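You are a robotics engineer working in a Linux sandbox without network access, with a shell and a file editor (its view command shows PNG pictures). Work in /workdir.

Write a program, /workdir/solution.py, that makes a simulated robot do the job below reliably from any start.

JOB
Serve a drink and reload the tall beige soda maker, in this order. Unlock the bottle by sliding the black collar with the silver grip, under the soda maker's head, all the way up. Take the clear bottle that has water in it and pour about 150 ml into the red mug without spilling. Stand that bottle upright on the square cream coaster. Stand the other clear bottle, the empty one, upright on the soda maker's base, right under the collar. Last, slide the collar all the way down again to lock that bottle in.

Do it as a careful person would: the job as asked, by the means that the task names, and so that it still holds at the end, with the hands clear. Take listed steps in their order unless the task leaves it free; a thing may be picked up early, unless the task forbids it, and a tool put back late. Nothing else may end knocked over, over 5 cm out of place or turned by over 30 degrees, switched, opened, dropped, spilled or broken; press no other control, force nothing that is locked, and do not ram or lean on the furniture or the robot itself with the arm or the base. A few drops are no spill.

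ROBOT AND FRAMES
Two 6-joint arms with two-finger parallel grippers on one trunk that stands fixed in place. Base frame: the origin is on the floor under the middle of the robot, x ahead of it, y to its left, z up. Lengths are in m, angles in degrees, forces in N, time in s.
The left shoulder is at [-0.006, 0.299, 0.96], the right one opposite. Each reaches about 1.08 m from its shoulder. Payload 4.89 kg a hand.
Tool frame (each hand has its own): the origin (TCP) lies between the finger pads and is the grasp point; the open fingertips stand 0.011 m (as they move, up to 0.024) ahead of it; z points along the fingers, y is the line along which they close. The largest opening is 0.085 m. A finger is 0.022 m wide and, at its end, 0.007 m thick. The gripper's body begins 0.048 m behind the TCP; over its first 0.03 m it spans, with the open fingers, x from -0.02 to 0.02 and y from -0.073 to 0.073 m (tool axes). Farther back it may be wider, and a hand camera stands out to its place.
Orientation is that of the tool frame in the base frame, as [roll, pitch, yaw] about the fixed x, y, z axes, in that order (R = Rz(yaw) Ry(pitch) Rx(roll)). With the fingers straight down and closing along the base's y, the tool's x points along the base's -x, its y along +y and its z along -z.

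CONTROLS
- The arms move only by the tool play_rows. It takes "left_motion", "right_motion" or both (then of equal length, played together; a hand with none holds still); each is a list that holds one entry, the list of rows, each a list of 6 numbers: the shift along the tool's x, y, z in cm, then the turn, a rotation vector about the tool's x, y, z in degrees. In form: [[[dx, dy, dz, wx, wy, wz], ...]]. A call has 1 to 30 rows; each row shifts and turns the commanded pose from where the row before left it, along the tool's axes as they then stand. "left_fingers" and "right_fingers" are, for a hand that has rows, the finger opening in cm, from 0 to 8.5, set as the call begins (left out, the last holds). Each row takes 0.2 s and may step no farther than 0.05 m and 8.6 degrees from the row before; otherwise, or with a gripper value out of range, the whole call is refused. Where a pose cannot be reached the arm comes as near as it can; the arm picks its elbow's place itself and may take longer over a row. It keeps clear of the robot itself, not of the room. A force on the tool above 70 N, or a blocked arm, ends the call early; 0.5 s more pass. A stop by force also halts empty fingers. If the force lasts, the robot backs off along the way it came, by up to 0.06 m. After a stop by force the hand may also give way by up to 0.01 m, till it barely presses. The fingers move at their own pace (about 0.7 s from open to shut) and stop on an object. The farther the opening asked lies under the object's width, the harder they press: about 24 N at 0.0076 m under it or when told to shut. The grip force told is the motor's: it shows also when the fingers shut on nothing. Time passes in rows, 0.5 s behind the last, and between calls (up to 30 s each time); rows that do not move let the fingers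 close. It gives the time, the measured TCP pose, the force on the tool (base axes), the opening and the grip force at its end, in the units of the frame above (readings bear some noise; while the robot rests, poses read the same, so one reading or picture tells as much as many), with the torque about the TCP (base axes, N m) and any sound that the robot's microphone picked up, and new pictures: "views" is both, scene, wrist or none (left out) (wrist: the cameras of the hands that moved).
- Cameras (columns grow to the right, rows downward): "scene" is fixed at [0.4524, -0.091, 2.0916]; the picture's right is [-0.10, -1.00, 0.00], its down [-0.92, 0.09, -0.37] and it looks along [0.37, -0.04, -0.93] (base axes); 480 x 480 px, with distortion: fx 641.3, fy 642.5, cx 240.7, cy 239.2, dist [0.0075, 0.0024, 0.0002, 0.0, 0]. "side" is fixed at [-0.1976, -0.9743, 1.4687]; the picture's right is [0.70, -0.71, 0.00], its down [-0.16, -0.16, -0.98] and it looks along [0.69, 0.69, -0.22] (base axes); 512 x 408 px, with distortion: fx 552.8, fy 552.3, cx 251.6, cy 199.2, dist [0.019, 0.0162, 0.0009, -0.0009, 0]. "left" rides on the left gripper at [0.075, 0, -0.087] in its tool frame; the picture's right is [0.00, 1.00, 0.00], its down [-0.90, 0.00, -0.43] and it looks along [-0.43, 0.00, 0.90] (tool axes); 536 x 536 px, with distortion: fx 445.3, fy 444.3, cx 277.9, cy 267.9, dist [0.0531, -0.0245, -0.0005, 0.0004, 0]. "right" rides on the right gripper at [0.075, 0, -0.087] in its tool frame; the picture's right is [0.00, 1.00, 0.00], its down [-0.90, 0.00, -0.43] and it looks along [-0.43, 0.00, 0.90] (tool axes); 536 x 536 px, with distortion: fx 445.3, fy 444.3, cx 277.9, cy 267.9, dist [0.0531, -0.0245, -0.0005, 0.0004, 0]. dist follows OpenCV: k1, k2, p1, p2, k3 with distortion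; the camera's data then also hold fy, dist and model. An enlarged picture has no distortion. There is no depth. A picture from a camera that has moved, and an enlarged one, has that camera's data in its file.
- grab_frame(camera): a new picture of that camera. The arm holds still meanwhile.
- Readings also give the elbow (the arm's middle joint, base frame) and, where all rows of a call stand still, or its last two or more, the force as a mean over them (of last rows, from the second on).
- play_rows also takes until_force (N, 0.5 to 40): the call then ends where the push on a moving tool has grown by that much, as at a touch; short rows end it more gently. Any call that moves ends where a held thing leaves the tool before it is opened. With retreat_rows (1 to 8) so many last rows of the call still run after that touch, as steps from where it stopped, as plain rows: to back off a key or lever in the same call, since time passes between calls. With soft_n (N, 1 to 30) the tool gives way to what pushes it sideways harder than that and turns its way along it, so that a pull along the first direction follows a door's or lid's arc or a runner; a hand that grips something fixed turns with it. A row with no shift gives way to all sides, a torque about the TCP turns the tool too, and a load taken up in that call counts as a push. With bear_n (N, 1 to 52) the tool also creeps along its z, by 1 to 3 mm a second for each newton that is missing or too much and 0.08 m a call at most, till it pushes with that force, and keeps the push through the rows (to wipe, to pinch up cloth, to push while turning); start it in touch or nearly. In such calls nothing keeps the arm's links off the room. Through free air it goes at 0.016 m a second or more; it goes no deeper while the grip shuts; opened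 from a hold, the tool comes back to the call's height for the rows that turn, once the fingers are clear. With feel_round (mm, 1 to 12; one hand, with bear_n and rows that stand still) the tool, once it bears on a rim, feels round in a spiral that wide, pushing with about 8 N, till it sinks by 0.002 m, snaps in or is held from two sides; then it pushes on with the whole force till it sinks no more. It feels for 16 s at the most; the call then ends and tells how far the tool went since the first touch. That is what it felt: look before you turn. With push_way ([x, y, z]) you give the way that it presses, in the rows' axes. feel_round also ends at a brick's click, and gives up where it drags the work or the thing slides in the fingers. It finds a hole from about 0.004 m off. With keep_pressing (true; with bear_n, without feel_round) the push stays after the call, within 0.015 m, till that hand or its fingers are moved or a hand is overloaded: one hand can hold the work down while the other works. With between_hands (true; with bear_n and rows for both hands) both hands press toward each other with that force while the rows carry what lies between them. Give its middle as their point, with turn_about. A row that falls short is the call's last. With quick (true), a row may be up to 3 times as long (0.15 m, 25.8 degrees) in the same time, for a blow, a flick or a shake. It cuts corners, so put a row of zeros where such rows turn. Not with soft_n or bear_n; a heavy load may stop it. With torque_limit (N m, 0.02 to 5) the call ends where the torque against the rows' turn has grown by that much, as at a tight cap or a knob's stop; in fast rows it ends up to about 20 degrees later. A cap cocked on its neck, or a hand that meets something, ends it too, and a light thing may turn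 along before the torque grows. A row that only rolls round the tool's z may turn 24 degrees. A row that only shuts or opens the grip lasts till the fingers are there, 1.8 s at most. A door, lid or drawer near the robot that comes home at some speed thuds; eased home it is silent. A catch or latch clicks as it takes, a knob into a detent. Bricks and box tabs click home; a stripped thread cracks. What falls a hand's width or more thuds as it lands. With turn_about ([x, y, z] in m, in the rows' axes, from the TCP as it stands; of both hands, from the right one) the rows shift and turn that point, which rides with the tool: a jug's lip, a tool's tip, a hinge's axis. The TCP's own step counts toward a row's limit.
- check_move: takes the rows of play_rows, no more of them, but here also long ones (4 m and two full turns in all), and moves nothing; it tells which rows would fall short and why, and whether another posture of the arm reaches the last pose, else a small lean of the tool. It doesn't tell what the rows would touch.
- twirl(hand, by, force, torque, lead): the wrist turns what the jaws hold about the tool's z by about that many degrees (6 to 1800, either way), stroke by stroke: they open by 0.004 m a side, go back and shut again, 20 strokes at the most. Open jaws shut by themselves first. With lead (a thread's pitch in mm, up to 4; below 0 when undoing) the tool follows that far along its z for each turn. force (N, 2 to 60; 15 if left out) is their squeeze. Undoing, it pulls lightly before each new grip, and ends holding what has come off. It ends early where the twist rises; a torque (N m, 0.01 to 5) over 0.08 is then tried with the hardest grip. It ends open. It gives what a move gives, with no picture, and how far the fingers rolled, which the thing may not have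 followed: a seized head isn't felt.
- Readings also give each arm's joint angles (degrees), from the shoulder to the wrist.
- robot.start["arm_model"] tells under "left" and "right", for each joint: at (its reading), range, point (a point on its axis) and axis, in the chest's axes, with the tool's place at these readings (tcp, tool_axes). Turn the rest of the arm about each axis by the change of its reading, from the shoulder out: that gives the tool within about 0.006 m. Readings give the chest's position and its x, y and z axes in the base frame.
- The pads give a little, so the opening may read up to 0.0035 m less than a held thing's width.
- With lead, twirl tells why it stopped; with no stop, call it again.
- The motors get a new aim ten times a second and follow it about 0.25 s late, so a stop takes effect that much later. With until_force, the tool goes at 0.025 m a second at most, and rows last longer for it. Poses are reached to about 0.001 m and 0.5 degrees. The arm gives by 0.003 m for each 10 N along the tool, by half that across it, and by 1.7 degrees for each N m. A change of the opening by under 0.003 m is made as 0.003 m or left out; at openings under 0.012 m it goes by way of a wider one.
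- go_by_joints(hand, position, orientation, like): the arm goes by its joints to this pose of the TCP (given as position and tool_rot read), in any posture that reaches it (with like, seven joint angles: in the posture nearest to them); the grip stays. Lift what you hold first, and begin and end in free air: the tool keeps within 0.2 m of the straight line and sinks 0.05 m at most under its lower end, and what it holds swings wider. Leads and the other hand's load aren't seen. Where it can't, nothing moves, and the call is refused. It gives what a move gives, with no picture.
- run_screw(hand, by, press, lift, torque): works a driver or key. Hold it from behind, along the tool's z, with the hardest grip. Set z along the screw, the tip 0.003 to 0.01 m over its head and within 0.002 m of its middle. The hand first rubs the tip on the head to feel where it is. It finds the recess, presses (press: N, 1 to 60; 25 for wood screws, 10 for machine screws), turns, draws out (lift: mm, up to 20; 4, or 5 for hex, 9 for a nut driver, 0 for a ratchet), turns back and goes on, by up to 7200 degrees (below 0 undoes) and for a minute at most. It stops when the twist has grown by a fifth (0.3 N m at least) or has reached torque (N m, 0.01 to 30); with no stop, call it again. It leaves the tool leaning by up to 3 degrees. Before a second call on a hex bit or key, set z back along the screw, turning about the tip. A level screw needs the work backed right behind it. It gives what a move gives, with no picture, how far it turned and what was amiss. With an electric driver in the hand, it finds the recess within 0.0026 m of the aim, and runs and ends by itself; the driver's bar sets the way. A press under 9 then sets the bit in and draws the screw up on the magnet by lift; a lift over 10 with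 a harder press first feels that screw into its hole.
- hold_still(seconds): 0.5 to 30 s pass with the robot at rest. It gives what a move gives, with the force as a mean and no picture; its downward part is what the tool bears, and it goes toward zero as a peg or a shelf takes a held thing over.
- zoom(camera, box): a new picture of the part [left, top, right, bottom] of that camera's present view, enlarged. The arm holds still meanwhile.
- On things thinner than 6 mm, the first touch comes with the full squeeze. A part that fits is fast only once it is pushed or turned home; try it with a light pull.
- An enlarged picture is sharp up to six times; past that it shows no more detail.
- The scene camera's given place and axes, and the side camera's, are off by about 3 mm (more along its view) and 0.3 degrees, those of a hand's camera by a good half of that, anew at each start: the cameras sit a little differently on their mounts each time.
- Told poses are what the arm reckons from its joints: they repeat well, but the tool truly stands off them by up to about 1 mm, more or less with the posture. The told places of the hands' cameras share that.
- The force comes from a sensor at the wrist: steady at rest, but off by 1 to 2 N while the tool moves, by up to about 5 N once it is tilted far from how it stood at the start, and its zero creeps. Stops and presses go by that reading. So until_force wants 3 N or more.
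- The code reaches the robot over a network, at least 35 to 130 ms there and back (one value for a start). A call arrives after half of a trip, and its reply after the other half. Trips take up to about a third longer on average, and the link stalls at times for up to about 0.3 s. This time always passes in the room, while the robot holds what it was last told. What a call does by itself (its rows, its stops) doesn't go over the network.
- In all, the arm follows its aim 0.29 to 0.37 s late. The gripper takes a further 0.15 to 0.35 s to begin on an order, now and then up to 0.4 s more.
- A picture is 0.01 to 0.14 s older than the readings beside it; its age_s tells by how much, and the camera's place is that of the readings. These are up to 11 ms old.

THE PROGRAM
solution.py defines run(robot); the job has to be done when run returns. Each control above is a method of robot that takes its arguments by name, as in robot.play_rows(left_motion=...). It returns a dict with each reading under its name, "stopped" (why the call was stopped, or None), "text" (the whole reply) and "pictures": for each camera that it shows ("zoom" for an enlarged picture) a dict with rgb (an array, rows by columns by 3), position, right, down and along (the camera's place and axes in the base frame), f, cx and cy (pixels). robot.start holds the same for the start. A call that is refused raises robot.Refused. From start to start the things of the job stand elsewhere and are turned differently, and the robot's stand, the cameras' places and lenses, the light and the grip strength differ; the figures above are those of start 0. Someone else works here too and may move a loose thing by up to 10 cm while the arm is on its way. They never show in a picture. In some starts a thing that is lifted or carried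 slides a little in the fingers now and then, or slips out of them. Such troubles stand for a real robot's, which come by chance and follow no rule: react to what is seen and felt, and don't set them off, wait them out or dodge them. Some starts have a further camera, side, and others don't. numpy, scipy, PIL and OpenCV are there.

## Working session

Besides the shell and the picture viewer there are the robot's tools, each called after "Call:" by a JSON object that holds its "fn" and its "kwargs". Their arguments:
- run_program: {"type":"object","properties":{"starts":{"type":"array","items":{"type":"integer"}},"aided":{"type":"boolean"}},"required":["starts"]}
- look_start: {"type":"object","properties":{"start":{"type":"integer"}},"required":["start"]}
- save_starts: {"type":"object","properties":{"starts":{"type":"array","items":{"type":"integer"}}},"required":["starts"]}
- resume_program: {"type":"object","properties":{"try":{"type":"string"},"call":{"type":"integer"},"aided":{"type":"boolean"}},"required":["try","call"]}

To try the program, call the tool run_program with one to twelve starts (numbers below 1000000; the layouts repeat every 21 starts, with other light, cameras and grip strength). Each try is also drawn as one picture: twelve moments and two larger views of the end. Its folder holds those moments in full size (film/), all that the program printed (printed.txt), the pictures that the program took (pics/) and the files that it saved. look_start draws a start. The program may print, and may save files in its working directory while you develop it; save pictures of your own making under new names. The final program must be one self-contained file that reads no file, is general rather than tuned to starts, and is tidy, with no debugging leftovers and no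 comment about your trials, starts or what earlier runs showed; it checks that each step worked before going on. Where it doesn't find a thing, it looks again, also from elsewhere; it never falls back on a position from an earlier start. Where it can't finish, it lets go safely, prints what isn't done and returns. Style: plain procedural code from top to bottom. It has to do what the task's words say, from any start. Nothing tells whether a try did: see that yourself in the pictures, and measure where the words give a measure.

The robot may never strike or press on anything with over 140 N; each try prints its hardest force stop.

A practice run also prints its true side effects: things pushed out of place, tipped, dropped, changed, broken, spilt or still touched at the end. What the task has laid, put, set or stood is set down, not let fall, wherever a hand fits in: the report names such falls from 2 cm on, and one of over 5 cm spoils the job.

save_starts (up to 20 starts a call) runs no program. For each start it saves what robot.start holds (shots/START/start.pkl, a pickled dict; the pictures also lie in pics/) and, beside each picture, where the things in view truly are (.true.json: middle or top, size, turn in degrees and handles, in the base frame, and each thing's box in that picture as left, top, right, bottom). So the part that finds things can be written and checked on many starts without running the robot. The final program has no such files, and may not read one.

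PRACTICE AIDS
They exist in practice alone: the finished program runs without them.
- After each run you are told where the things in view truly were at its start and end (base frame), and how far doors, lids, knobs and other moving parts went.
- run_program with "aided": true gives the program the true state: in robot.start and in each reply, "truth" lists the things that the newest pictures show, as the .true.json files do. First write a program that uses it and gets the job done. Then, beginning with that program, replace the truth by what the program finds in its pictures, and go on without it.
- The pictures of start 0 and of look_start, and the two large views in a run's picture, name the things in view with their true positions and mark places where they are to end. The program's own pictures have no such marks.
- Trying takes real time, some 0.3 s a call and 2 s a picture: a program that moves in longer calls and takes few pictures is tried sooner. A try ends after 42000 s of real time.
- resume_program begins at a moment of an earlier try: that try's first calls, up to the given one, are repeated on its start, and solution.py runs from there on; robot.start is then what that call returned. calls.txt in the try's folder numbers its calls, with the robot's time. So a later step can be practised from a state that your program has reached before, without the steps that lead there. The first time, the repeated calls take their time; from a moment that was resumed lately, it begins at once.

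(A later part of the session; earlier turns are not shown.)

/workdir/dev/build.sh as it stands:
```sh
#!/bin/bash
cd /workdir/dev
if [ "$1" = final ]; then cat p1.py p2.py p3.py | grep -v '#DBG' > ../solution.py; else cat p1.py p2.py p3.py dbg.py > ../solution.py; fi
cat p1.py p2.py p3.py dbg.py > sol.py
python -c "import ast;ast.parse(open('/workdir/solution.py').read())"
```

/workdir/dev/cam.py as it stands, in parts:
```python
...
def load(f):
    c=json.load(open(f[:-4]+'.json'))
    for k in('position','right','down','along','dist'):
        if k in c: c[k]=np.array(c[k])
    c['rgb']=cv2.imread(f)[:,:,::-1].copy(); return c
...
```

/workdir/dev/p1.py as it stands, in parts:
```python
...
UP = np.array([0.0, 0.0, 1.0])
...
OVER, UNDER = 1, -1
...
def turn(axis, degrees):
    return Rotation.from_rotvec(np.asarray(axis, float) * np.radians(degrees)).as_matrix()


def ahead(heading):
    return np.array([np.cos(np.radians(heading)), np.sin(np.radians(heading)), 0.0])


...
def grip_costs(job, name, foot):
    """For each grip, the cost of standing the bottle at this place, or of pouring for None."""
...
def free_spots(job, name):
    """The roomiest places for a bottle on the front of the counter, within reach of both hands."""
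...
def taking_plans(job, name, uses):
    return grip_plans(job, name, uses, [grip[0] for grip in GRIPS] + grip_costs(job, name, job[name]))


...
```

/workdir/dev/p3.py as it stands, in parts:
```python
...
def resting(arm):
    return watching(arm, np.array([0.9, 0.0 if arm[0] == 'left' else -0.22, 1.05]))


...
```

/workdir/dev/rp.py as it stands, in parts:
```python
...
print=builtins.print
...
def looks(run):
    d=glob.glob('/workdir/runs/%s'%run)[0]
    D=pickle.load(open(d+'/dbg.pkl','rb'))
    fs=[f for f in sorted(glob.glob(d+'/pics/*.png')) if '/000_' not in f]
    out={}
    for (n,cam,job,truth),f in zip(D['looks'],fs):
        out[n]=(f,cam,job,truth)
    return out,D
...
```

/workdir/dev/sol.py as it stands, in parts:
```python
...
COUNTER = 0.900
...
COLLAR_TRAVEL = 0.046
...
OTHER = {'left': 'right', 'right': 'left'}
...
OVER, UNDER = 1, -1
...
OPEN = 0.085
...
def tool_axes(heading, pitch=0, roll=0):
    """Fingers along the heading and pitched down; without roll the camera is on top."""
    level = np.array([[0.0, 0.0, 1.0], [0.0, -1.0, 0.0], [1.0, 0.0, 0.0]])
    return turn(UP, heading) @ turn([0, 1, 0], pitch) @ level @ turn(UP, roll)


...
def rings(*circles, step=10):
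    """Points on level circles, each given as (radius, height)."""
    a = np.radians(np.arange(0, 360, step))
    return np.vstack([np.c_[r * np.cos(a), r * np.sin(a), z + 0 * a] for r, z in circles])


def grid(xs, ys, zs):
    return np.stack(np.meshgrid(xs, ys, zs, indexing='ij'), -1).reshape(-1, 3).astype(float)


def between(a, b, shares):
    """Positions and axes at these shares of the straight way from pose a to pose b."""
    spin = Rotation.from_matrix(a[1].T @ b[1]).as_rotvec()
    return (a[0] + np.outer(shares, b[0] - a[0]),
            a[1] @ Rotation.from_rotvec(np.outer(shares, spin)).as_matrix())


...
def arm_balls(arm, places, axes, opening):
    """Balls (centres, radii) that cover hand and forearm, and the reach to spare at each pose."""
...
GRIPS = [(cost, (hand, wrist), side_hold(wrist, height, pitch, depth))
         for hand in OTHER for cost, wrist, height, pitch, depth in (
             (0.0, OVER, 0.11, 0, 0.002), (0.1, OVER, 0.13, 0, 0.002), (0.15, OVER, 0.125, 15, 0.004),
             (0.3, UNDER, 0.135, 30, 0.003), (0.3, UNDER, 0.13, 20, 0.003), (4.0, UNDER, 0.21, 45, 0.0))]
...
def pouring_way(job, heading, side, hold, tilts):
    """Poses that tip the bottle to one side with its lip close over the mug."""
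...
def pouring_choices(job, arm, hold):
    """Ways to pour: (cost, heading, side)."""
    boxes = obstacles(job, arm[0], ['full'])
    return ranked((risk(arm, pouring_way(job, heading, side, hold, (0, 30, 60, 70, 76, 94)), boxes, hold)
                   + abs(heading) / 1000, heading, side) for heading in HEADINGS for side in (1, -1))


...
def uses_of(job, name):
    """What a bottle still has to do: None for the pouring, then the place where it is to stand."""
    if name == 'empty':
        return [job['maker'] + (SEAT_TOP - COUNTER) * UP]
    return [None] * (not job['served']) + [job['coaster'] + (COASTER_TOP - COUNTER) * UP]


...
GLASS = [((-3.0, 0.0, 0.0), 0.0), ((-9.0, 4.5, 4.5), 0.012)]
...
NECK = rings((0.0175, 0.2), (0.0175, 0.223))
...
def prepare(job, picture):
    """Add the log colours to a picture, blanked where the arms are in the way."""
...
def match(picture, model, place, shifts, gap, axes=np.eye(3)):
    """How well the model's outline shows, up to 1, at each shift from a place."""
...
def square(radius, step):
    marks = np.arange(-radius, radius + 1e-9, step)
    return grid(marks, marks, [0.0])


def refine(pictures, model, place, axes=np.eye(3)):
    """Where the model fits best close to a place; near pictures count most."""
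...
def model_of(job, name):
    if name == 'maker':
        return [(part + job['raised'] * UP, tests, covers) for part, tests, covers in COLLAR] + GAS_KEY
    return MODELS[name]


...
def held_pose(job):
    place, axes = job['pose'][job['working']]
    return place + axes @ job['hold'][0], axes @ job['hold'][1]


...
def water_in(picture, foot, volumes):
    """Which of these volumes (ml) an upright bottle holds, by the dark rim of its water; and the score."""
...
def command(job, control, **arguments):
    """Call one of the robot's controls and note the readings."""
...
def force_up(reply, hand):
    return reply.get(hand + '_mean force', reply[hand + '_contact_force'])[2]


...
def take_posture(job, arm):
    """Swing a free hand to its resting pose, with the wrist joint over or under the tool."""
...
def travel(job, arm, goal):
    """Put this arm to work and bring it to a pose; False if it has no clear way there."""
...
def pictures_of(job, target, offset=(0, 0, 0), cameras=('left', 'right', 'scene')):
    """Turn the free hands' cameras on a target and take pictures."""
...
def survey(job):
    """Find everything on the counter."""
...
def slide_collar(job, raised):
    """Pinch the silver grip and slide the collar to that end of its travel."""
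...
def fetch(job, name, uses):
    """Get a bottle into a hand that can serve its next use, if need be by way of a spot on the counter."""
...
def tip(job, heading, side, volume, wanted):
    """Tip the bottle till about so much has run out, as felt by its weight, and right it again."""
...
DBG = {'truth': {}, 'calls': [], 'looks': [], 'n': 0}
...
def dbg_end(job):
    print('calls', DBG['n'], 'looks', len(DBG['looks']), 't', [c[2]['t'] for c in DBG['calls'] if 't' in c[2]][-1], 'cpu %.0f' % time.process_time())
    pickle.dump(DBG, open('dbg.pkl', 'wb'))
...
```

```bash
cd /workdir/dev; cat > views.py <<'EOF'
from rp import *
import os
def true_places(truth,job):
    out=[]
    for t in truth or []:
        if t['name']=='mug': out.append(('mug',np.r_[t['centre'][:2],0.9]-0.02*ahead(t['yaw']),np.eye(3),0))
        if t['name']=='transfer coaster': out.append(('coaster',np.r_[t['centre'][:2],0.9],turn(UP,t['yaw']),0))
        if t['name']=='bottle collar': out.append(('maker',np.r_[t['centre'][:2],0.9]+[0.017,0,0],np.eye(3),0.046-t['now']))
        if t['name']=='soda bottle' and t['tilt']==0:
            f=np.r_[t['centre'][:2],t['centre'][2]-0.1115]
            if not(job['held'] and np.linalg.norm((held_pose(job)[0]-f)[:2])<0.05): out.append(('empty',f,np.eye(3),0))
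    return out
def collect(pattern):
    V=[]
    for d in sorted(glob.glob('/workdir/runs/'+pattern)):
        run=os.path.basename(d)
        if not os.path.exists(d+'/dbg.pkl') or run=='013_start8': continue
        L,D=looks(run)
        for n,(f,cam,job,truth) in L.items():
            if D['calls'][n-1][0]=='grab_frame': V.append((run,n,f,cam,job,true_places(truth,job)))
    return V
if __name__=='__main__':
    V=collect('01[2-9]*'); pickle.dump(V,open('views.pkl','wb')); print(len(V))
EOF
python views.py; cat > t15.py <<'EOF'
from rp import *
V=pickle.load(open('views.pkl','rb'))
names=sys.argv[1].split(',')
if len(sys.argv)>2: exec(sys.argv[2])
R=[]
for run,n,f,cam,job,T in V:
    p=None
    for name,place,axes,raised in T:
        if name not in names: continue
        p=p or prepare(job,load(f))
        model=model_of({'raised':raised},name)
        if name=='maker' and np.linalg.norm(p['position']-place)<0.3: continue
        s=match(p,model,place,square(0.004,0.004),0.005,axes).max()
        if s<0.2: continue
        q=refine([p],model,place,axes)
        mid=place+(0.27 if name=='maker' else 0.1 if name=='empty' else 0.04)*UP
        v=mid-p['position'];d=np.linalg.norm(v);el=np.degrees(np.arcsin(-v[2]/d));v=v[:2]/np.linalg.norm(v[:2])
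        e=(q-place)[:2]*1000
        kind=name+('^' if raised>0.02 else '')+('_on' if name=='empty' and place[2]>0.915 else '')+' '+('scene' if cam=='scene' else 'near' if d<0.3 else 'far')
        R.append((kind,s,d,el,e@v,e@[-v[1],v[0]]))
for k in sorted({r[0] for r in R}):
    for lo,hi in((0.2,0.35),(0.35,0.5),(0.5,2)):
        A=np.array([r[1:] for r in R if r[0]==k and lo<=r[1]<hi])
        if len(A)>2: print('%-16s s%.2f n%3d d %.2f el %3.0f along %5.1f +-%4.1f  lat %5.1f +-%4.1f'%(k,lo,len(A),*A[:,1:3].mean(0),A[:,3].mean(),A[:,3].std(),A[:,4].mean(),A[:,4].std()))
EOF
(python t15.py maker,mug > a.txt &  python t15.py empty,coaster > b.txt; wait); cat a.txt b.txt
```

```text
504
maker far        s0.20 n  5 d 0.68 el  26 along   1.7 +- 2.8  lat  -0.9 +- 1.6
maker far        s0.50 n 35 d 0.67 el  25 along   1.2 +- 4.8  lat  -1.0 +- 1.8
maker near       s0.20 n  4 d 0.22 el  -1 along  -2.4 +- 5.8  lat   2.1 +- 1.0
maker near       s0.35 n 17 d 0.23 el  -2 along  -6.8 +- 2.9  lat  -0.3 +- 1.5
maker scene      s0.20 n  4 d 0.96 el  72 along   3.6 +- 2.1  lat  -0.8 +- 1.5
maker scene      s0.35 n  5 d 0.98 el  58 along  -8.0 +- 5.1  lat   2.6 +- 0.1
maker scene      s0.50 n 14 d 1.05 el  57 along   0.0 +- 2.8  lat   3.4 +- 2.7
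maker^ far       s0.20 n 25 d 0.59 el  18 along  -3.4 +- 5.6  lat  -0.9 +- 3.5
maker^ far       s0.35 n 18 d 0.68 el  27 along  -1.0 +- 5.7  lat  -0.3 +- 1.4
maker^ far       s0.50 n135 d 0.67 el  26 along   0.1 +- 6.5  lat  -0.3 +- 2.0
maker^ near      s0.20 n 16 d 0.23 el  10 along  -3.4 +- 3.5  lat   0.1 +- 1.6
maker^ near      s0.35 n  4 d 0.22 el  10 along  -5.3 +- 2.7  lat  -1.0 +- 1.2
maker^ scene     s0.20 n 50 d 1.01 el  64 along   1.2 +- 2.9  lat   1.4 +- 2.8
maker^ scene     s0.35 n 21 d 1.03 el  57 along  -1.4 +- 2.6  lat   3.9 +- 1.8
mug far          s0.20 n 17 d 0.66 el  51 along   2.8 +- 4.3  lat  -0.1 +- 2.0
mug far          s0.35 n 13 d 0.66 el  54 along   1.1 +- 2.7  lat  -0.8 +- 2.8
mug far          s0.50 n118 d 0.68 el  52 along   1.6 +- 3.3  lat  -0.2 +- 2.2
mug scene        s0.20 n 14 d 1.18 el  73 along  -3.3 +- 2.2  lat   3.7 +- 2.9
mug scene        s0.50 n 70 d 1.16 el  74 along  -1.8 +- 4.2  lat   1.8 +- 2.7
coaster far      s0.20 n 21 d 0.66 el  49 along  -1.4 +- 2.1  lat  -1.5 +- 1.7
coaster far      s0.35 n 10 d 0.65 el  48 along   0.7 +- 2.5  lat  -0.6 +- 1.8
coaster far      s0.50 n184 d 0.68 el  51 along   0.2 +- 2.9  lat  -1.0 +- 1.8
coaster near     s0.35 n  6 d 0.23 el  43 along   2.0 +- 2.2  lat  -0.3 +- 2.3
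coaster scene    s0.50 n 81 d 1.17 el  72 along  -0.7 +- 3.9  lat   1.9 +- 3.5
empty far        s0.20 n 51 d 0.62 el  42 along   2.5 +- 5.2  lat  -0.7 +- 1.9
empty far        s0.35 n 47 d 0.60 el  44 along   3.5 +- 4.8  lat  -0.4 +- 1.9
empty far        s0.50 n137 d 0.66 el  41 along   1.9 +- 3.1  lat  -0.0 +- 1.8
empty near       s0.20 n  5 d 0.19 el  19 along   0.8 +- 2.9  lat   0.3 +- 1.4
empty near       s0.35 n 15 d 0.21 el  21 along   1.1 +- 3.1  lat  -0.2 +- 2.7
empty near       s0.50 n  5 d 0.20 el  16 along   3.1 +- 2.8  lat   1.5 +- 1.6
empty scene      s0.20 n 26 d 1.20 el  62 along   3.3 +- 3.9  lat   1.9 +- 3.7
empty scene      s0.35 n 59 d 1.12 el  69 along   1.0 +- 6.5  lat   2.1 +- 2.1
empty scene      s0.50 n 29 d 1.09 el  77 along   2.2 +- 2.7  lat   1.6 +- 2.6
empty_on far     s0.20 n 33 d 0.75 el  36 along  -6.0 +- 5.0  lat  -1.3 +- 1.6
empty_on far     s0.35 n 19 d 0.66 el  36 along  -2.0 +- 6.0  lat  -0.2 +- 2.1
empty_on far     s0.50 n 68 d 0.75 el  36 along   2.0 +- 4.4  lat  -0.3 +- 2.2
empty_on near    s0.20 n 18 d 0.22 el  29 along   0.3 +- 4.4  lat  -0.6 +- 1.9
empty_on near    s0.35 n 22 d 0.27 el  34 along   1.0 +- 3.7  lat  -0.2 +- 1.8
empty_on scene   s0.20 n 12 d 1.15 el  60 along  -1.7 +- 5.4  lat   2.5 +- 2.2
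empty_on scene   s0.35 n 21 d 1.18 el  61 along  -1.2 +- 7.7  lat   3.8 +- 3.4
empty_on scene   s0.50 n  4 d 1.12 el  58 along   1.2 +- 3.9  lat   1.8 +- 0.6
```

```bash
cd /workdir/dev; cat > t16.py <<'EOF'
from rp import *
import sol
S=pickle.load(open('holds.pkl','rb'))
BODY=rings((0.036,0.0),(0.04,0.012),(0.04,0.15),(0.018,0.2));NECK=rings((0.018,0.2),(0.018,0.223))
def mk(tests): return [(BODY,tests,[NECK]),(NECK,tests,[BODY])]
variants={'glass':mk(GLASS),
 'g5':mk([((-5.0,0,0),0.0),((-9.0,4.5,4.5),0.005)]),
 'tint':mk([((-10.0,3,7),0.004)]),
 'edge':mk([((-5.0,0,0),0.0)]),
}
_o=sol.outline
sol.outline=lambda p,part,count=72:_o(p,part,160)
def nominal(job,run):
    g=job.get('grip')
    if g is None: g=(3 if job['wrist'][job['working']]==UNDER else 0)
    return GRIPS[g][2]
ss=np.arange(-0.04,0.0061,0.002);ph=np.arange(-9,10,3.0);ds=np.arange(-0.004,0.0081,0.002);ls=np.arange(-0.003,0.0031,0.001)
out={}
for i in range(int(sys.argv[1]),len(S),2):
    if 2<i<15: continue
    run,n,l,r,t=S[i];job=l[2];hold=nominal(job,run);P,R=job['pose'][job['working']]
    own,idle=(l,r) if job['working']=='left' else (r,l)
    po,pi=prepare(own[2],load(own[0])),prepare(idle[2],load(idle[0]))
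    foot,axes=P+R@hold[0],R@hold[1]
    true=axes.T@(np.array(t['centre'])-foot-0.1115*axes[:,2])
    sh=grid(ds,ls,[0])@axes.T
    res={}
    for k,m in variants.items():
        A=np.zeros((2,len(ss),len(ph),len(ds),len(ls)))
        for a,s in enumerate(ss):
            for b,f in enumerate(ph):
                sw=turn(axes[:,1],f);pl=P+sw@(foot+s*axes[:,2]-P)
                A[0,a,b]=match(po,m,pl,sh,0.0008,sw@axes).reshape(len(ds),len(ls))
                A[1,a,b]=match(pi,m,pl,sh,0.002,sw@axes).reshape(len(ds),len(ls))
        res[k]=A
    out[i]=(run,n,true,t['tilt'],np.degrees(np.arccos(min(1,axes[2,2]))),res,job['wrist'][job['working']])
pickle.dump(out,open('fit%s.pkl'%sys.argv[1],'wb'))
EOF
time (python t16.py 0 & python t16.py 1; wait); cat > t17.py <<'EOF'
import pickle,numpy as np
np.set_printoptions(precision=1,suppress=True,linewidth=200)
O={**pickle.load(open('fit0.pkl','rb')),**pickle.load(open('fit1.pkl','rb'))}
ss=np.arange(-0.04,0.0061,0.002);ph=np.arange(-9,10,3.0);ds=np.arange(-0.004,0.0081,0.002)
for k in ('glass','g5','tint','edge','tint+edge'):
  for wi in (0,0.5,1):
    for pp in (0,0.002,1):
        E=[];F=[]
        for i,(run,n,true,tilt,ht,res,w) in sorted(O.items()):
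            A=sum(res[x] for x in k.split('+'))/len(k.split('+'))
            A=A.max(-1); T=A[0]+wi*A[1]-pp*ph[None,:,None]**2/3-0.001*((ds*1000-1)**2)[None,None,:]
            a,b,c=np.unravel_index(T.argmax(),T.shape)
            E.append(1000*(ss[a]-true[2]));F.append(abs(ph[b])-abs(tilt-ht))
        E=np.array(E);F=np.array(F)
        print('%-10s idle %.1f pp %.3f slide mean %.1f sd %.1f max %.1f n>4 %d | swing sd %.1f max %.1f'%(k,wi,pp,E.mean(),E.std(),abs(E).max(),(abs(E)>4).sum(),F.std(),abs(F).max()))
EOF
python t17.py
```

```text
glass      idle 0.0 pp 0.000 slide mean -1.7 sd 6.4 max 41.4 n>4 22 | swing sd 2.6 max 9.0
glass      idle 0.0 pp 0.002 slide mean -1.2 sd 6.5 max 41.4 n>4 23 | swing sd 1.9 max 5.9
glass      idle 0.0 pp 1.000 slide mean -1.6 sd 6.7 max 41.4 n>4 22 | swing sd 0.9 max 3.7
glass      idle 0.5 pp 0.000 slide mean -0.5 sd 4.0 max 13.9 n>4 18 | swing sd 2.3 max 8.9
glass      idle 0.5 pp 0.002 slide mean -0.7 sd 3.7 max 10.7 n>4 16 | swing sd 1.3 max 5.8
glass      idle 0.5 pp 1.000 slide mean -0.6 sd 3.7 max 10.7 n>4 14 | swing sd 0.9 max 3.7
glass      idle 1.0 pp 0.000 slide mean 0.0 sd 3.6 max 10.1 n>4 16 | swing sd 2.5 max 8.9
glass      idle 1.0 pp 0.002 slide mean -0.4 sd 3.9 max 11.9 n>4 17 | swing sd 1.6 max 8.9
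glass      idle 1.0 pp 1.000 slide mean -0.4 sd 3.8 max 10.7 n>4 16 | swing sd 0.9 max 3.7
g5         idle 0.0 pp 0.000 slide mean -2.8 sd 4.8 max 12.3 n>4 35 | swing sd 2.8 max 9.0
g5         idle 0.0 pp 0.002 slide mean -1.9 sd 4.3 max 9.9 n>4 31 | swing sd 1.6 max 3.5
g5         idle 0.0 pp 1.000 slide mean -1.5 sd 4.1 max 11.2 n>4 26 | swing sd 0.9 max 3.7
g5         idle 0.5 pp 0.000 slide mean -1.8 sd 3.4 max 10.7 n>4 19 | swing sd 2.4 max 8.8
g5         idle 0.5 pp 0.002 slide mean -1.8 sd 3.5 max 12.1 n>4 18 | swing sd 1.7 max 5.8
g5         idle 0.5 pp 1.000 slide mean -1.6 sd 2.8 max 12.1 n>4 13 | swing sd 0.9 max 3.7
g5         idle 1.0 pp 0.000 slide mean -1.3 sd 3.4 max 13.9 n>4 14 | swing sd 2.4 max 8.8
g5         idle 1.0 pp 0.002 slide mean -1.5 sd 3.6 max 12.7 n>4 15 | swing sd 1.4 max 5.4
g5         idle 1.0 pp 1.000 slide mean -1.6 sd 3.5 max 12.7 n>4 12 | swing sd 0.9 max 3.7
tint       idle 0.0 pp 0.000 slide mean -12.6 sd 11.3 max 40.7 n>4 56 | swing sd 3.1 max 9.0
tint       idle 0.0 pp 0.002 slide mean -11.3 sd 12.5 max 40.2 n>4 53 | swing sd 2.2 max 6.0
tint       idle 0.0 pp 1.000 slide mean -10.1 sd 12.9 max 40.2 n>4 45 | swing sd 0.9 max 3.7
tint       idle 0.5 pp 0.000 slide mean -3.5 sd 8.6 max 30.0 n>4 26 | swing sd 3.0 max 9.0
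tint       idle 0.5 pp 0.002 slide mean -2.1 sd 6.4 max 21.9 n>4 21 | swing sd 1.9 max 5.8
tint       idle 0.5 pp 1.000 slide mean -2.0 sd 6.5 max 30.5 n>4 17 | swing sd 0.9 max 3.7
tint       idle 1.0 pp 0.000 slide mean -1.9 sd 6.5 max 21.9 n>4 19 | swing sd 2.3 max 9.0
tint       idle 1.0 pp 0.002 slide mean -1.9 sd 6.4 max 21.9 n>4 17 | swing sd 1.7 max 5.8
tint       idle 1.0 pp 1.000 slide mean -1.3 sd 5.7 max 21.7 n>4 17 | swing sd 0.9 max 3.7
edge       idle 0.0 pp 0.000 slide mean -7.0 sd 10.4 max 41.4 n>4 47 | swing sd 2.8 max 9.0
edge       idle 0.0 pp 0.002 slide mean -6.3 sd 10.2 max 41.4 n>4 41 | swing sd 1.8 max 5.9
edge       idle 0.0 pp 1.000 slide mean -4.0 sd 7.7 max 41.4 n>4 35 | swing sd 0.9 max 3.7
edge       idle 0.5 pp 0.000 slide mean -3.3 sd 5.3 max 33.9 n>4 30 | swing sd 2.0 max 8.8
edge       idle 0.5 pp 0.002 slide mean -3.3 sd 5.2 max 33.9 n>4 30 | swing sd 1.6 max 5.4
edge       idle 0.5 pp 1.000 slide mean -2.8 sd 3.3 max 9.9 n>4 27 | swing sd 0.9 max 3.7
edge       idle 1.0 pp 0.000 slide mean -2.4 sd 3.9 max 10.7 n>4 27 | swing sd 2.2 max 8.8
edge       idle 1.0 pp 0.002 slide mean -2.5 sd 3.4 max 10.7 n>4 27 | swing sd 1.6 max 5.8
edge       idle 1.0 pp 1.000 slide mean -3.3 sd 5.7 max 39.9 n>4 26 | swing sd 0.9 max 3.7
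tint+edge  idle 0.0 pp 0.000 slide mean -9.5 sd 12.1 max 41.4 n>4 50 | swing sd 3.5 max 9.0
tint+edge  idle 0.0 pp 0.002 slide mean -8.0 sd 12.5 max 41.4 n>4 46 | swing sd 2.0 max 5.8
tint+edge  idle 0.0 pp 1.000 slide mean -6.5 sd 10.8 max 41.4 n>4 44 | swing sd 0.9 max 3.7
tint+edge  idle 0.5 pp 0.000 slide mean -2.4 sd 4.5 max 14.7 n>4 25 | swing sd 2.5 max 8.8
tint+edge  idle 0.5 pp 0.002 slide mean -2.3 sd 3.9 max 14.1 n>4 23 | swing sd 1.7 max 5.8
tint+edge  idle 0.5 pp 1.000 slide mean -2.7 sd 5.1 max 22.1 n>4 20 | swing sd 0.9 max 3.7
tint+edge  idle 1.0 pp 0.000 slide mean -1.8 sd 3.8 max 14.1 n>4 20 | swing sd 2.3 max 8.8
tint+edge  idle 1.0 pp 0.002 slide mean -1.7 sd 3.7 max 16.1 n>4 18 | swing sd 1.7 max 5.8
tint+edge  idle 1.0 pp 1.000 slide mean -2.5 sd 4.9 max 22.1 n>4 18 | swing sd 0.9 max 3.7
real	1m23.607s
user	2m45.064s
sys	0m0.219s
```

```bash
cd /workdir/dev; cp sol.py exp.py; cat >> exp.py <<'EOF'

def run(robot):
    job = {'robot': robot, 'pose': {}, 'opening': {}, 'wrist': {}, 'range': {}, 'working': None,
           'held': None, 'hold': None, 'grip': None, 'raised': 0.0, 'drag': 0.0, 'served': False}
    for hand in OTHER:
        take_posture(job, (hand, UNDER))
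    survey(job)
    slide_collar(job, COLLAR_TRAVEL)
    fetch(job, 'full', uses_of(job, 'full'))
    arm = (job['working'], job['wrist'][job['working']]); hand = arm[0]
    job['hold'] = GRIPS[job['grip']][2]
    job['mug'] = job['mug'] + [0, 0.11, 0]; job['handle'] = -90
    for _, heading, side in pouring_choices(job, arm, job['hold'])[:4]:
        if travel(job, arm, pouring_way(job, heading, side, job['hold'], [0])[0]):
            break
    def level():
        p = pictures_of(job, None, cameras=(hand,))[0]
        t = [t for t in DBG['calls'][-1][2]['truth'] if t['name'] == 'soda bottle']
        t = min(t, key=lambda t: np.linalg.norm(t['centre'] - job['pose'][hand][0]))
        v = water_in(p, np.array(t['centre']) - 0.1115 * UP, np.arange(100., 630))
        w = [round(-force_up(command(job, 'hold_still', seconds=1), hand) / 0.00981, 1) for _ in range(3)]
        builtins.print('level', v, water_in(p, held_pose(job)[0], np.arange(100., 630)), w)
        return v[0]
    v = level()
    tip(job, heading, side, v, 150)
    builtins.print('poured by level', v - level())
    builtins.print([l for l in open('log.txt') if 'log' in l or '->' in l])
    dbg_end(job)
EOF
cp exp.py ../solution.py
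```

```text
(no output)
```

Call:
{"fn": "run_program", "kwargs": {"starts": [5,1], "aided": true}}

```text
start 5: the program ran to its end; ended at 98 s after 57 calls; force stops 0; side effects: spilled 142 ml or g; soda bottle is still touched; something was spilt; picture: runs/014_start5/film.png
truly, at the start (base frame, m): bottle collar middle [0.924, 0.07, 1.159], slid to 0.046 (shut 0.0, open 0.046); soda bottle middle [0.941, 0.07, 1.031], turned 0.0 degrees; mug middle [0.762, -0.303, 0.942], turned 67.0 degrees; transfer coaster middle [0.665, 0.128, 0.902], turned -3.0 degrees; soda bottle middle [0.897, -0.073, 1.011], turned -115.0 degrees; soda maker seat top [0.941, 0.07, 0.921], turned -90.0 degrees
truly, at the end (base frame, m): bottle collar middle [0.924, 0.07, 1.205], slid to 0.0 (shut 0.0, open 0.046); soda bottle middle [0.759, -0.115, 1.123], turned 9.0 degrees; mug middle [0.762, -0.303, 0.942], turned 67.0 degrees; transfer coaster middle [0.665, 0.128, 0.902], turned -3.0 degrees; soda bottle middle [0.897, -0.073, 1.011], turned -115.0 degrees; soda maker seat top [0.941, 0.07, 0.921], turned -90.0 degrees; citrus press lever middle [1.012, -0.25, 1.208], turned to -0.0 degrees (shut 0.0, open 60.0); soda maker middle [0.986, 0.07, 1.1], turned -90.0 degrees; soda maker gas key middle [0.956, 0.07, 1.304], slid to -0.0 (shut 0.0, open 0.008); glass middle [1.005, -0.25, 0.958], turned 0.0 degrees; citrus press middle [1.005, -0.25, 1.022], turned -90.0 degrees; orange half middle [0.93, -0.375, 0.919], turned 0.0 degrees; baking counter first fourth drawer middle [0.845, -0.025, 0.736], slid to 0.0 (shut 0.0, open 0.432); orange half middle [1.015, -0.375, 0.919], turned 0.0 degrees
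truly, parts that move: bottle collar slides from 0 (shut) to 46 (open) mm: 46 at the start, -0 to 46 on the way, 0 at the end; soda maker gas key slides from 0 (shut) to 8 (open) mm: -0 at the start, -0 to -0 on the way, -0 at the end; citrus press lever turns from 0 (shut) to 60 (open) degrees: -0 at the start, -0 to -0 on the way, -0 at the end; baking counter first fourth drawer slides from 0 (shut) to 432 (open) mm: 0 at the start, 0 to 0 on the way, 0 at the end; coffee mill crank turns from 0 (shut) to 360 (open) degrees: -0 at the start, -0 to -0 on the way, -0 at the end
level (np.float64(463.0), np.float64(1.6944526857279374)) (np.float64(474.0), np.float64(1.7780418309748565)) [571.9, 570.8, 572.9]
   !! MOVED empty [ 0.897 -0.073  1.011] [ 0.759 -0.086  1.015] -115.0 0.0 call 50
   !! MOVED empty [ 0.759 -0.086  1.015] [ 0.897 -0.073  1.011] 0.0 -115.0 call 50
   !! MOVED empty [ 0.897 -0.073  1.011] [ 0.759 -0.086  1.015] -115.0 0.0 call 51
   !! MOVED empty [ 0.759 -0.086  1.015] [ 0.897 -0.073  1.011] 0.0 -115.0 call 51
   !! MOVED empty [ 0.897 -0.073  1.011] [ 0.759 -0.086  1.015] -115.0 0.0 call 52
   !! MOVED empty [ 0.759 -0.086  1.015] [ 0.897 -0.073  1.011] 0.0 -115.0 call 52
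level (np.float64(331.0), np.float64(1.5118757930024425)) (np.float64(346.0), np.float64(1.4388200927385837)) [432.2, 430.2, 429.2]
poured by level 132.0
['   tilt 79.7 -> 87.3 84.7 489.2966360856269\n', '   log [(1.1, 457.7), (2.1, 417.9)] missing 13\n']
calls 57 looks 15 t 98.4 cpu 8

start 1: the program ran to its end; ended at 111 s after 63 calls; force stops 0; side effects: spilled 167 ml or g; soda bottle is still touched; something was spilt; picture: runs/014_start1/film.png
truly, at the start (base frame, m): bottle collar middle [0.908, 0.07, 1.159], slid to 0.046 (shut 0.0, open 0.046); soda bottle middle [0.925, 0.07, 1.031], turned 0.0 degrees; mug middle [0.717, -0.392, 0.942], turned -91.0 degrees; transfer coaster middle [0.704, 0.066, 0.902], turned -62.0 degrees; soda bottle middle [0.796, -0.081, 1.011], turned -129.0 degrees; soda maker seat top [0.925, 0.07, 0.921], turned -90.0 degrees
truly, at the end (base frame, m): bottle collar middle [0.906, 0.07, 1.205], slid to 0.0 (shut 0.0, open 0.046); soda bottle middle [0.623, -0.29, 1.122], turned -66.0 degrees; mug middle [0.717, -0.392, 0.942], turned -91.0 degrees; transfer coaster middle [0.704, 0.066, 0.902], turned -62.0 degrees; soda bottle middle [0.796, -0.081, 1.011], turned -129.0 degrees; soda maker seat top [0.923, 0.07, 0.921], turned -90.0 degrees; milk jug middle [0.689, -0.538, 0.963], turned -160.0 degrees; orange half middle [0.93, -0.375, 0.919], turned 0.0 degrees; citrus press lever middle [1.012, -0.25, 1.208], turned to -0.0 degrees (shut 0.0, open 60.0); glass middle [1.005, -0.25, 0.958], turned 0.0 degrees; citrus press middle [1.005, -0.25, 1.022], turned -90.0 degrees
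truly, parts that move: bottle collar slides from 0 (shut) to 46 (open) mm: 46 at the start, -0 to 46 on the way, 0 at the end; soda maker gas key slides from 0 (shut) to 8 (open) mm: -0 at the start, -0 to -0 on the way, -0 at the end; citrus press lever turns from 0 (shut) to 60 (open) degrees: -0 at the start, -0 to -0 on the way, -0 at the end; baking counter first fourth drawer slides from 0 (shut) to 432 (open) mm: 0 at the start, 0 to 0 on the way, 0 at the end; coffee mill crank turns from 0 (shut) to 360 (open) degrees: -0 at the start, -0 to -0 on the way, -0 at the end
level (np.float64(393.0), np.float64(1.58361022601617)) (np.float64(401.0), np.float64(1.5211214940205713)) [467.9, 466.9, 466.9]
level (np.float64(252.0), np.float64(1.3049133795064911)) (np.float64(248.0), np.float64(1.3057459007807015)) [417.9, 417.9, 423.0]
poured by level 141.0
['   tilt 82.2 -> 90.2 96.1 428.1345565749236\n', '   log [(1.0, 429.2), (2.1, 393.5), (3.1, 364.9)] missing 10\n']
calls 63 looks 15 t 110.8 cpu 10
```

```bash
cd /workdir/dev; ./build.sh; cat > t11.py <<'EOF'
from rp import *
L,D=looks('013_start3')
for i in range(96,104):
    c,a,r=D['calls'][i];h='left';m=a.get(h+'_motion')
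    print(i+1,c,len(m[0]) if m else '',np.sum(m[0],0).round(1) if m else a,r.get('t'),r.get(h+'_position'),r.get(h+'_tool_rot'),r.get(h+'_joint angles'))
print(D['calls'][102][2]['text'][-700:])
print(resting(('left',OVER)))
L,D=looks('013_start10')
job=L[max(L)][2]
print({k:v for k,v in job.items() if k in('maker','full','empty','mug','coaster','working','wrist','press','jug')})
uses=uses_of(job,'full')
print(grip_costs(job,'full',job['full']));print([grip_costs(job,'full',u) for u in uses]);print(free_spots(job,'full'))
print(taking_plans(job,'full',uses))
EOF
python t11.py
```

```text
97 grab_frame  {'camera': 'left'} None None None None
98 grab_frame  {'camera': 'right'} None None None None
99 grab_frame  {'camera': 'scene'} None None None None
100 play_rows 17 [ 33.2  -2.9 -22.7 -20.7 -18.8   3.3] 164.0 [0.4699, 0.1862, 1.3795] [178.4, -71.3, -19.4] [5.0, -14.5, 0.0, 77.2, -46.8, -74.8, -4.7]
101 go_by_joints  {'hand': 'left', 'position': [0.52, 0.185, 1.42], 'orientation': [180.0, 29.769805462473258, 158.92250588301326], 'like': [15, -10, 0, 70, 85, 90, 0]} 168.0 [0.5199, 0.1852, 1.4198] [-179.9, 29.6, 159.0] [9.1, -6.8, 0.0, 66.2, 88.5, 84.1, -10.4]
102 play_rows 22 [  8.3 -28.8  43.9 -39.8 -37.7 -33.5] 172.8 [0.8085, -0.0616, 1.0521] [177.8, 68.1, -154.9] [37.2, 56.0, 0.0, 53.1, 156.0, 147.0, 37.2]
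103 play_rows 3 [ 1.8 -2.1  1.4 -2.4 -1.9 -1.8] 173.7 [0.8084, -0.0616, 1.0524] [177.8, 68.1, -154.9] [37.2, 56.0, 0.0, 53.1, 156.0, 147.0, 37.2]
104 play_rows 21 [ -9.   28.  -41.1  37.5  35.7  31.6] 178.7 [0.52, 0.1836, 1.4202] [-179.8, 29.9, 159.1] [9.3, -6.9, 0.0, 66.4, 88.8, 84.1, -10.1]
ft_joint angles: [37.2, 56.0, 0.0, 53.1, 156.0, 147.0, 37.2]
left_elbow: [0.336, 0.201, 1.1979]
left hand out of reach, approached as far as the arm can: row 1 (row 1: the arm would meet the robot's body; short by 0.008 m and 1.0 degrees)
right_position: [0.5204, -0.1851, 1.4198]
right_tool_rot: [179.8, 18.9, -135.1]
right_contact_force: [0.6, 1.4, 0.6]
right_moment: [-0.24, 0.1, -0.02]
right_grip_width: 0.0853
right_grip_force: 0.0
right_joint angles: [6.2, 2.0, 0.0, 50.5, 67.3, 78.1, -37.2]
right_elbow: [0.0739, -0.4111, 1.3851]
left joints allow a turn about the tool's z of: [130.0, 0.0]
chest position: [0.0, -0.0001, 0.9602]
chest axes: [[1.0, 0.0, 0.0], [0.0, 1.0, 0.0], [0.0, 0.0, 1.0]]
(array([0.47 , 0.185, 1.38 ]), array([[ 0.302, -0.36 ,  0.883],
       [-0.116, -0.933, -0.34 ],
       [ 0.946,  0.   , -0.324]]))
{'wrist': {'left': 1, 'right': -1}, 'working': 'left', 'maker': array([0.988, 0.073, 0.9  ]), 'mug': array([ 0.788, -0.342,  0.9  ]), 'coaster': array([0.759, 0.169, 0.9  ]), 'empty': array([ 1.025, -0.05 ,  0.9  ]), 'press': array([ 0.999, -0.2  ,  0.9  ]), 'jug': array([ 0.766, -0.522,  0.9  ]), 'full': array([ 0.69, -0.14,  0.9 ])}
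[0.176 0.167 0.168 0.165 0.166 0.219   inf   inf   inf   inf   inf 0.644]
[array([  inf,   inf,   inf,   inf,   inf,   inf,   inf, 1.44 , 0.764,   inf,   inf,   inf]), array([0.276, 0.267, 0.266, 0.266, 0.267, 0.266, 1.207, 1.098,   inf, 1.503,   inf, 0.885])]
[array([ 0.69, -0.08,  0.9 ]), array([ 0.69, -0.14,  0.9 ]), array([ 0.75, -0.04,  0.9 ]), array([ 0.69, -0.02,  0.9 ]), array([ 0.69, -0.2 ,  0.9 ]), array([ 0.75, -0.1 ,  0.9 ])]
[]
```

```bash
cd /workdir/dev; cp sol.py exp.py; cat >> exp.py <<'EOF'

def run(robot):
    job = {'robot': robot, 'pose': {}, 'opening': {}, 'wrist': {}, 'range': {}, 'working': None,
           'held': None, 'hold': None, 'grip': None, 'raised': 0.0, 'drag': 0.0, 'served': False,
           'mug': np.zeros(3), 'handle': 0}
    for hand in OTHER:
        take_posture(job, (hand, UNDER))
    rng = np.random.default_rng(1); out = []
    for wrist, count in ((UNDER, 520), (OVER, 380)):
        arm = ('left', wrist); take_posture(job, arm); n = 0
        while n < count:
            heading = rng.uniform(-90, 90); foot = np.array([rng.uniform(0.62, 1.1), rng.uniform(-0.4, 0.35), COUNTER])
            kind = rng.integers(3)
            if wrist == UNDER:
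                pitch = rng.choice([20, 30, 45, 60]); roll = 180
                pose = (foot + rng.choice([0.04, 0.135, 0.18, 0.28]) * UP, tool_axes(heading, pitch, roll))
                if kind == 0: roll = rng.choice([90, -90]); pitch = rng.choice([20, 30]); heading = rng.uniform(-40, 40); pose = (foot + 0.28 * UP, tool_axes(heading, pitch, roll))
            else:
                pitch = rng.choice([0, 15]); roll = rng.choice([0, 92, -92, 60, -60])
                pose = (foot + rng.choice([0.11, 0.14, 0.22, 0.3]) * UP, tool_axes(heading, pitch, roll))
            P, A = between(job['pose']['left'], pose, np.linspace(0, 1, 13))
            if arm_balls(arm, P, A, OPEN)[2].min() < 0: continue
            n += 1
            poses = list(zip(P, A))
            rows = [[*(100 * a[1].T @ (b[0] - a[0])), *Rotation.from_matrix(a[1].T @ b[1]).as_rotvec(degrees=True)] for a, b in zip(poses, poses[1:])]
            r = robot.check_move(left_motion=[np.array(rows).tolist()])
            out.append((wrist, pose, heading, pitch, roll, r['text']))
    pickle.dump(out, open('checks.pkl', 'wb'))
EOF
cp exp.py ../solution.py
```

```text
(no output)
```

Call:
{"fn": "run_program", "kwargs": {"starts": [5], "aided": true}}

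```text
start 5: the program ran to its end; ended at 58 s after 904 calls; force stops 0; side effects: none; picture: runs/015_start5/film.png
truly, at the start (base frame, m): bottle collar middle [0.924, 0.07, 1.159], slid to 0.046 (shut 0.0, open 0.046); soda bottle middle [0.941, 0.07, 1.031], turned 0.0 degrees; mug middle [0.762, -0.303, 0.942], turned 67.0 degrees; transfer coaster middle [0.665, 0.128, 0.902], turned -3.0 degrees; soda bottle middle [0.897, -0.073, 1.011], turned -115.0 degrees; soda maker seat top [0.941, 0.07, 0.921], turned -90.0 degrees
truly, at the end (base frame, m): bottle collar middle [0.924, 0.07, 1.159], slid to 0.046 (shut 0.0, open 0.046); soda bottle middle [0.941, 0.07, 1.031], turned 0.0 degrees; mug middle [0.762, -0.303, 0.942], turned 67.0 degrees; transfer coaster middle [0.665, 0.128, 0.902], turned -3.0 degrees; soda bottle middle [0.897, -0.073, 1.011], turned -115.0 degrees; soda maker seat top [0.941, 0.07, 0.921], turned -90.0 degrees
truly, parts that move: bottle collar slides from 0 (shut) to 46 (open) mm: 46 at the start, 46 to 46 on the way, 46 at the end
```

```bash
cd /workdir/dev; ./build.sh; cat > t18.py <<'EOF'
from rp import *
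import collections
C=pickle.load(open('../runs/015_start5/checks.pkl','rb'))
print(collections.Counter((c[0],re.sub(r'[0-9.]+','#',c[5])[:170]) for c in C).most_common(12))
def feats(arm,pose):
    mirror=np.array([1,-1,1.]);along=pose[1][:,2]*mirror;wrist=pose[0]*mirror-0.242*along-[0.06,-0.42,0.96]
    out=np.hypot(*wrist[:2]);pan=np.arctan2(wrist[1],wrist[0])-np.arcsin(0.134/out)
    fw=np.array([np.cos(pan),np.sin(pan),0]);inw=np.array([-np.sin(pan),np.cos(pan),0])
    rise=arm[1]*np.cross(along,inw);j=wrist+0.1*rise/np.linalg.norm(rise);end=j-0.134*inw;span=np.linalg.norm(end)
    lift=np.arctan2(end[2],end@fw)+np.arccos(np.clip((0.425**2+span**2-0.392**2)/(2*0.425*span),-1,1));el=0.425*(np.cos(lift)*fw+np.sin(lift)*UP)
    nod=np.arctan2((end-el)@fw,(end-el)[2])-np.arctan2(rise[2],-rise@fw)
    return np.degrees(np.arcsin(along@inw)),np.degrees(nod),span,np.degrees(lift),np.degrees(pan),out
for w in(UNDER,OVER):
    bad=[(*feats(('left',w),c[1]),c[3],c[4],c[1][0][2],re.findall(r'row \d+: [^;]*',c[5])[-1:] ) for c in C if c[0]==w and 'short' in c[5] and 'no row' not in c[5].lower()]
    print(w,len(bad))
    for b in sorted(bad)[:70]: print(' side %.0f nod %.0f span %.2f lift %.0f pan %.0f out %.2f pitch %d roll %d z %.2f'%b[:-1],str(b[-1])[:50])
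    G=np.array([feats(('left',w),c[1])[:2] for c in C if c[0]==w and 'short' not in c[5]])
    if len(G): print([(lo,G[(G[:,0]>=lo)&(G[:,0]<lo+10),1].min().round(),G[(G[:,0]>=lo)&(G[:,0]<lo+10),1].max().round()) for lo in range(-80,80,10) if ((G[:,0]>=lo)&(G[:,0]<lo+10)).any()])
EOF
python t18.py
```

```text
[((-1, 'every row is in reach'), 491), ((1, 'every row is in reach'), 366), ((-1, "left hand would fall short: row #, #, # (row #: the arm would meet the robot's body; short by # m and # degrees; no clear posture reaches the last pose from here; it does"), 6), ((1, "left hand would fall short: row #, # (row #: the arm would meet the robot's body; short by # m and # degrees; another posture of the arm reaches the last pose)"), 6), ((-1, "left hand would fall short: row # (row #: the arm would meet the robot's body; short by # m and # degrees; no clear posture reaches the last pose from here; it does with "), 5), ((-1, 'left hand would fall short: row #, #, #, #, # (row #: the arm would meet the other arm; short by # m and # degrees; another posture of the arm reaches the last pose)'), 5), ((-1, 'left hand would fall short: row #, #, #, # (row #: the arm would meet the other arm; short by # m and # degrees; another posture of the arm reaches the last pose)'), 5), ((-1, "left hand would fall short: row #, # (row #: the arm would meet the robot's body; short by # m and # degrees; no clear posture reaches the last pose from here; it does wi"), 5), ((1, "left hand would fall short: row # (row #: the arm would meet the robot's body; short by # m and # degrees; another posture of the arm reaches the last pose)"), 4), ((-1, 'left hand would fall short: row # (row #: the arm would meet the other arm; short by # m and # degrees; no clear posture reaches the last pose from here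; it does with the'), 1), ((-1, 'left hand would fall short: row #, # (row #: the arm would meet the other arm; short by # m and # degrees; another posture of the arm reaches the last pose)'), 1), ((-1, 'left hand would fall short: row #, #, # (row #: the arm would meet the other arm; short by # m and # degrees; another posture of the arm reaches the last pose)'), 1)]
-1 29
 side -70 nod 108 span 0.71 lift 45 pan 37 out 0.79 pitch 20 roll 180 z 1.08 ["row 10: the arm would meet the robot's body"]
 side -70 nod 122 span 0.72 lift 31 pan 45 out 0.83 pitch 20 roll 180 z 0.94 ["row 10: the arm would meet the robot's body"]
 side -70 nod 96 span 0.77 lift 40 pan 51 out 0.83 pitch 20 roll -90 z 1.18 ['row 8: the arm would meet the other arm']
 side -69 nod 152 span 0.57 lift 46 pan 20 out 0.68 pitch 20 roll 180 z 0.94 ["row 10: the arm would meet the robot's body"]
 side -68 nod 133 span 0.78 lift 19 pan 14 out 0.88 pitch 20 roll 180 z 0.94 ["row 10: the arm would meet the robot's body"]
 side -68 nod 120 span 0.75 lift 42 pan 26 out 0.81 pitch 20 roll 180 z 1.18 ["row 10: the arm would meet the robot's body"]
 side -67 nod 139 span 0.67 lift 46 pan 24 out 0.76 pitch 20 roll 180 z 1.08 ["row 10: the arm would meet the robot's body"]
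 side -67 nod 159 span 0.62 lift 40 pan 38 out 0.72 pitch 20 roll 180 z 0.94 ["row 11: the arm would meet the robot's body"]
 side -66 nod 145 span 0.72 lift 35 pan 14 out 0.81 pitch 20 roll 180 z 1.04 ["row 11: the arm would meet the robot's body"]
 side -63 nod 171 span 0.64 lift 36 pan 48 out 0.73 pitch 20 roll 180 z 0.94 ["row 11: the arm would meet the robot's body"]
 side -62 nod 141 span 0.73 lift 44 pan 29 out 0.78 pitch 20 roll 180 z 1.18 ["row 11: the arm would meet the robot's body"]
 side -60 nod 117 span 0.61 lift 63 pan 25 out 0.67 pitch 30 roll 180 z 1.08 ["row 11: the arm would meet the robot's body"]
 side -59 nod 166 span 0.66 lift 46 pan 32 out 0.72 pitch 20 roll 180 z 1.08 ["row 12: the arm would meet the robot's body"]
 side -59 nod 113 span 0.66 lift 62 pan 16 out 0.69 pitch 30 roll 180 z 1.18 ["row 12: the arm would meet the robot's body"]
 side -57 nod 157 span 0.54 lift 52 pan 24 out 0.65 pitch 30 roll 180 z 0.94 ["row 12: the arm would meet the robot's body"]
 side -57 nod 128 span 0.71 lift 45 pan 23 out 0.78 pitch 30 roll 180 z 1.08 ["row 12: the arm would meet the robot's body"]
 side -57 nod 138 span 0.62 lift 58 pan 14 out 0.69 pitch 30 roll 180 z 1.08 ["row 12: the arm would meet the robot's body"]
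 side -55 nod 120 span 0.75 lift 46 pan 50 out 0.79 pitch 30 roll -90 z 1.18 ['row 9: the arm would meet the other arm']
 side -55 nod 115 span 0.78 lift 38 pan 53 out 0.82 pitch 30 roll -90 z 1.18 ['row 8: the arm would meet the other arm']
 side -50 nod 122 span 0.80 lift 33 pan 53 out 0.83 pitch 30 roll -90 z 1.18 ['row 8: the arm would meet the other arm']
 side -46 nod 133 span 0.77 lift 39 pan 44 out 0.81 pitch 30 roll -90 z 1.18 ['row 8: the arm would meet the other arm']
 side -40 nod 105 span 0.78 lift 44 pan 46 out 0.80 pitch 45 roll 180 z 1.18 ['row 9: the arm would meet the other arm']
 side -33 nod 133 span 0.81 lift 27 pan 47 out 0.84 pitch 30 roll 180 z 1.18 ['row 8: the arm would meet the other arm']
 side -31 nod 128 span 0.71 lift 57 pan 40 out 0.72 pitch 45 roll 180 z 1.18 ['row 12: the arm would meet the other arm']
 side -30 nod 140 span 0.79 lift 33 pan 49 out 0.82 pitch 30 roll 180 z 1.18 ['row 9: the arm would meet the other arm']
 side -15 nod 145 span 0.79 lift 33 pan 45 out 0.81 pitch 30 roll 90 z 1.18 ['row 9: the arm would meet the other arm']
 side -13 nod 130 span 0.80 lift 28 pan 46 out 0.85 pitch 45 roll 180 z 1.08 ['row 9: the arm would meet the other arm']
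 side -3 nod 135 span 0.75 lift 49 pan 38 out 0.76 pitch 45 roll 180 z 1.18 ['row 11: the arm would meet the other arm']
 side 1 nod 133 span 0.75 lift 47 pan 40 out 0.77 pitch 45 roll 180 z 1.18 ['row 10: the arm would meet the other arm']
[(-70, np.float64(131.0), np.float64(159.0)), (-60, np.float64(116.0), np.float64(174.0)), (-50, np.float64(91.0), np.float64(204.0)), (-40, np.float64(130.0), np.float64(205.0)), (-30, np.float64(96.0), np.float64(203.0)), (-20, np.float64(101.0), np.float64(208.0)), (-10, np.float64(125.0), np.float64(210.0)), (0, np.float64(109.0), np.float64(199.0)), (10, np.float64(107.0), np.float64(209.0)), (20, np.float64(99.0), np.float64(204.0)), (30, np.float64(116.0), np.float64(203.0)), (40, np.float64(95.0), np.float64(204.0)), (50, np.float64(89.0), np.float64(176.0)), (60, np.float64(121.0), np.float64(176.0))]
1 14
 side -72 nod 12 span 0.75 lift 33 pan 37 out 0.75 pitch 0 roll 92 z 1.01 ["row 9: the arm would meet the robot's body"]
 side -71 nod -39 span 0.72 lift 41 pan 20 out 0.63 pitch 15 roll -60 z 1.01 ["row 11: the arm would meet the robot's body"]
 side -71 nod 28 span 0.59 lift 59 pan 19 out 0.58 pitch 0 roll -92 z 1.04 ["row 12: the arm would meet the robot's body"]
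 side -70 nod 3 span 0.80 lift 23 pan 11 out 0.79 pitch 0 roll 60 z 1.01 ["row 11: the arm would meet the robot's body"]
 side -69 nod 2 span 0.71 lift 56 pan 21 out 0.64 pitch 0 roll 60 z 1.20 ["row 11: the arm would meet the robot's body"]
 side -68 nod -37 span 0.70 lift 55 pan 35 out 0.58 pitch 15 roll 60 z 1.12 ["row 12: the arm would meet the robot's body"]
 side -66 nod 13 span 0.75 lift 35 pan 44 out 0.74 pitch 0 roll 60 z 1.01 ["row 10: the arm would meet the robot's body"]
 side -64 nod 29 span 0.58 lift 61 pan 23 out 0.56 pitch 0 roll 92 z 1.04 ["row 11: the arm would meet the robot's body"]
 side -64 nod 25 span 0.63 lift 54 pan 38 out 0.62 pitch 0 roll 60 z 1.04 ["row 11: the arm would meet the robot's body"]
 side -64 nod 21 span 0.67 lift 49 pan 15 out 0.66 pitch 0 roll 92 z 1.04 ["row 11: the arm would meet the robot's body"]
 side -64 nod -5 span 0.77 lift 46 pan 25 out 0.70 pitch 0 roll -92 z 1.20 ["row 12: the arm would meet the robot's body"]
 side -63 nod -8 span 0.78 lift 42 pan 27 out 0.71 pitch 0 roll 92 z 1.20 ["row 11: the arm would meet the robot's body"]
 side -60 nod 25 span 0.66 lift 48 pan 28 out 0.65 pitch 0 roll 92 z 1.01 ["row 12: the arm would meet the robot's body"]
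 side -58 nod 26 span 0.62 lift 55 pan 25 out 0.61 pitch 0 roll 60 z 1.04 ["row 12: the arm would meet the robot's body"]
[(-80, np.float64(-41.0), np.float64(-41.0)), (-70, np.float64(-26.0), np.float64(25.0)), (-60, np.float64(-39.0), np.float64(36.0)), (-50, np.float64(-41.0), np.float64(34.0)), (-40, np.float64(-15.0), np.float64(40.0)), (-30, np.float64(-33.0), np.float64(33.0)), (-20, np.float64(-29.0), np.float64(41.0)), (-10, np.float64(-21.0), np.float64(36.0)), (0, np.float64(-35.0), np.float64(41.0)), (10, np.float64(-27.0), np.float64(39.0)), (20, np.float64(-27.0), np.float64(41.0)), (30, np.float64(-27.0), np.float64(33.0)), (40, np.float64(-25.0), np.float64(41.0)), (50, np.float64(-43.0), np.float64(40.0)), (60, np.float64(-44.0), np.float64(37.0)), (70, np.float64(5.0), np.float64(36.0))]
```

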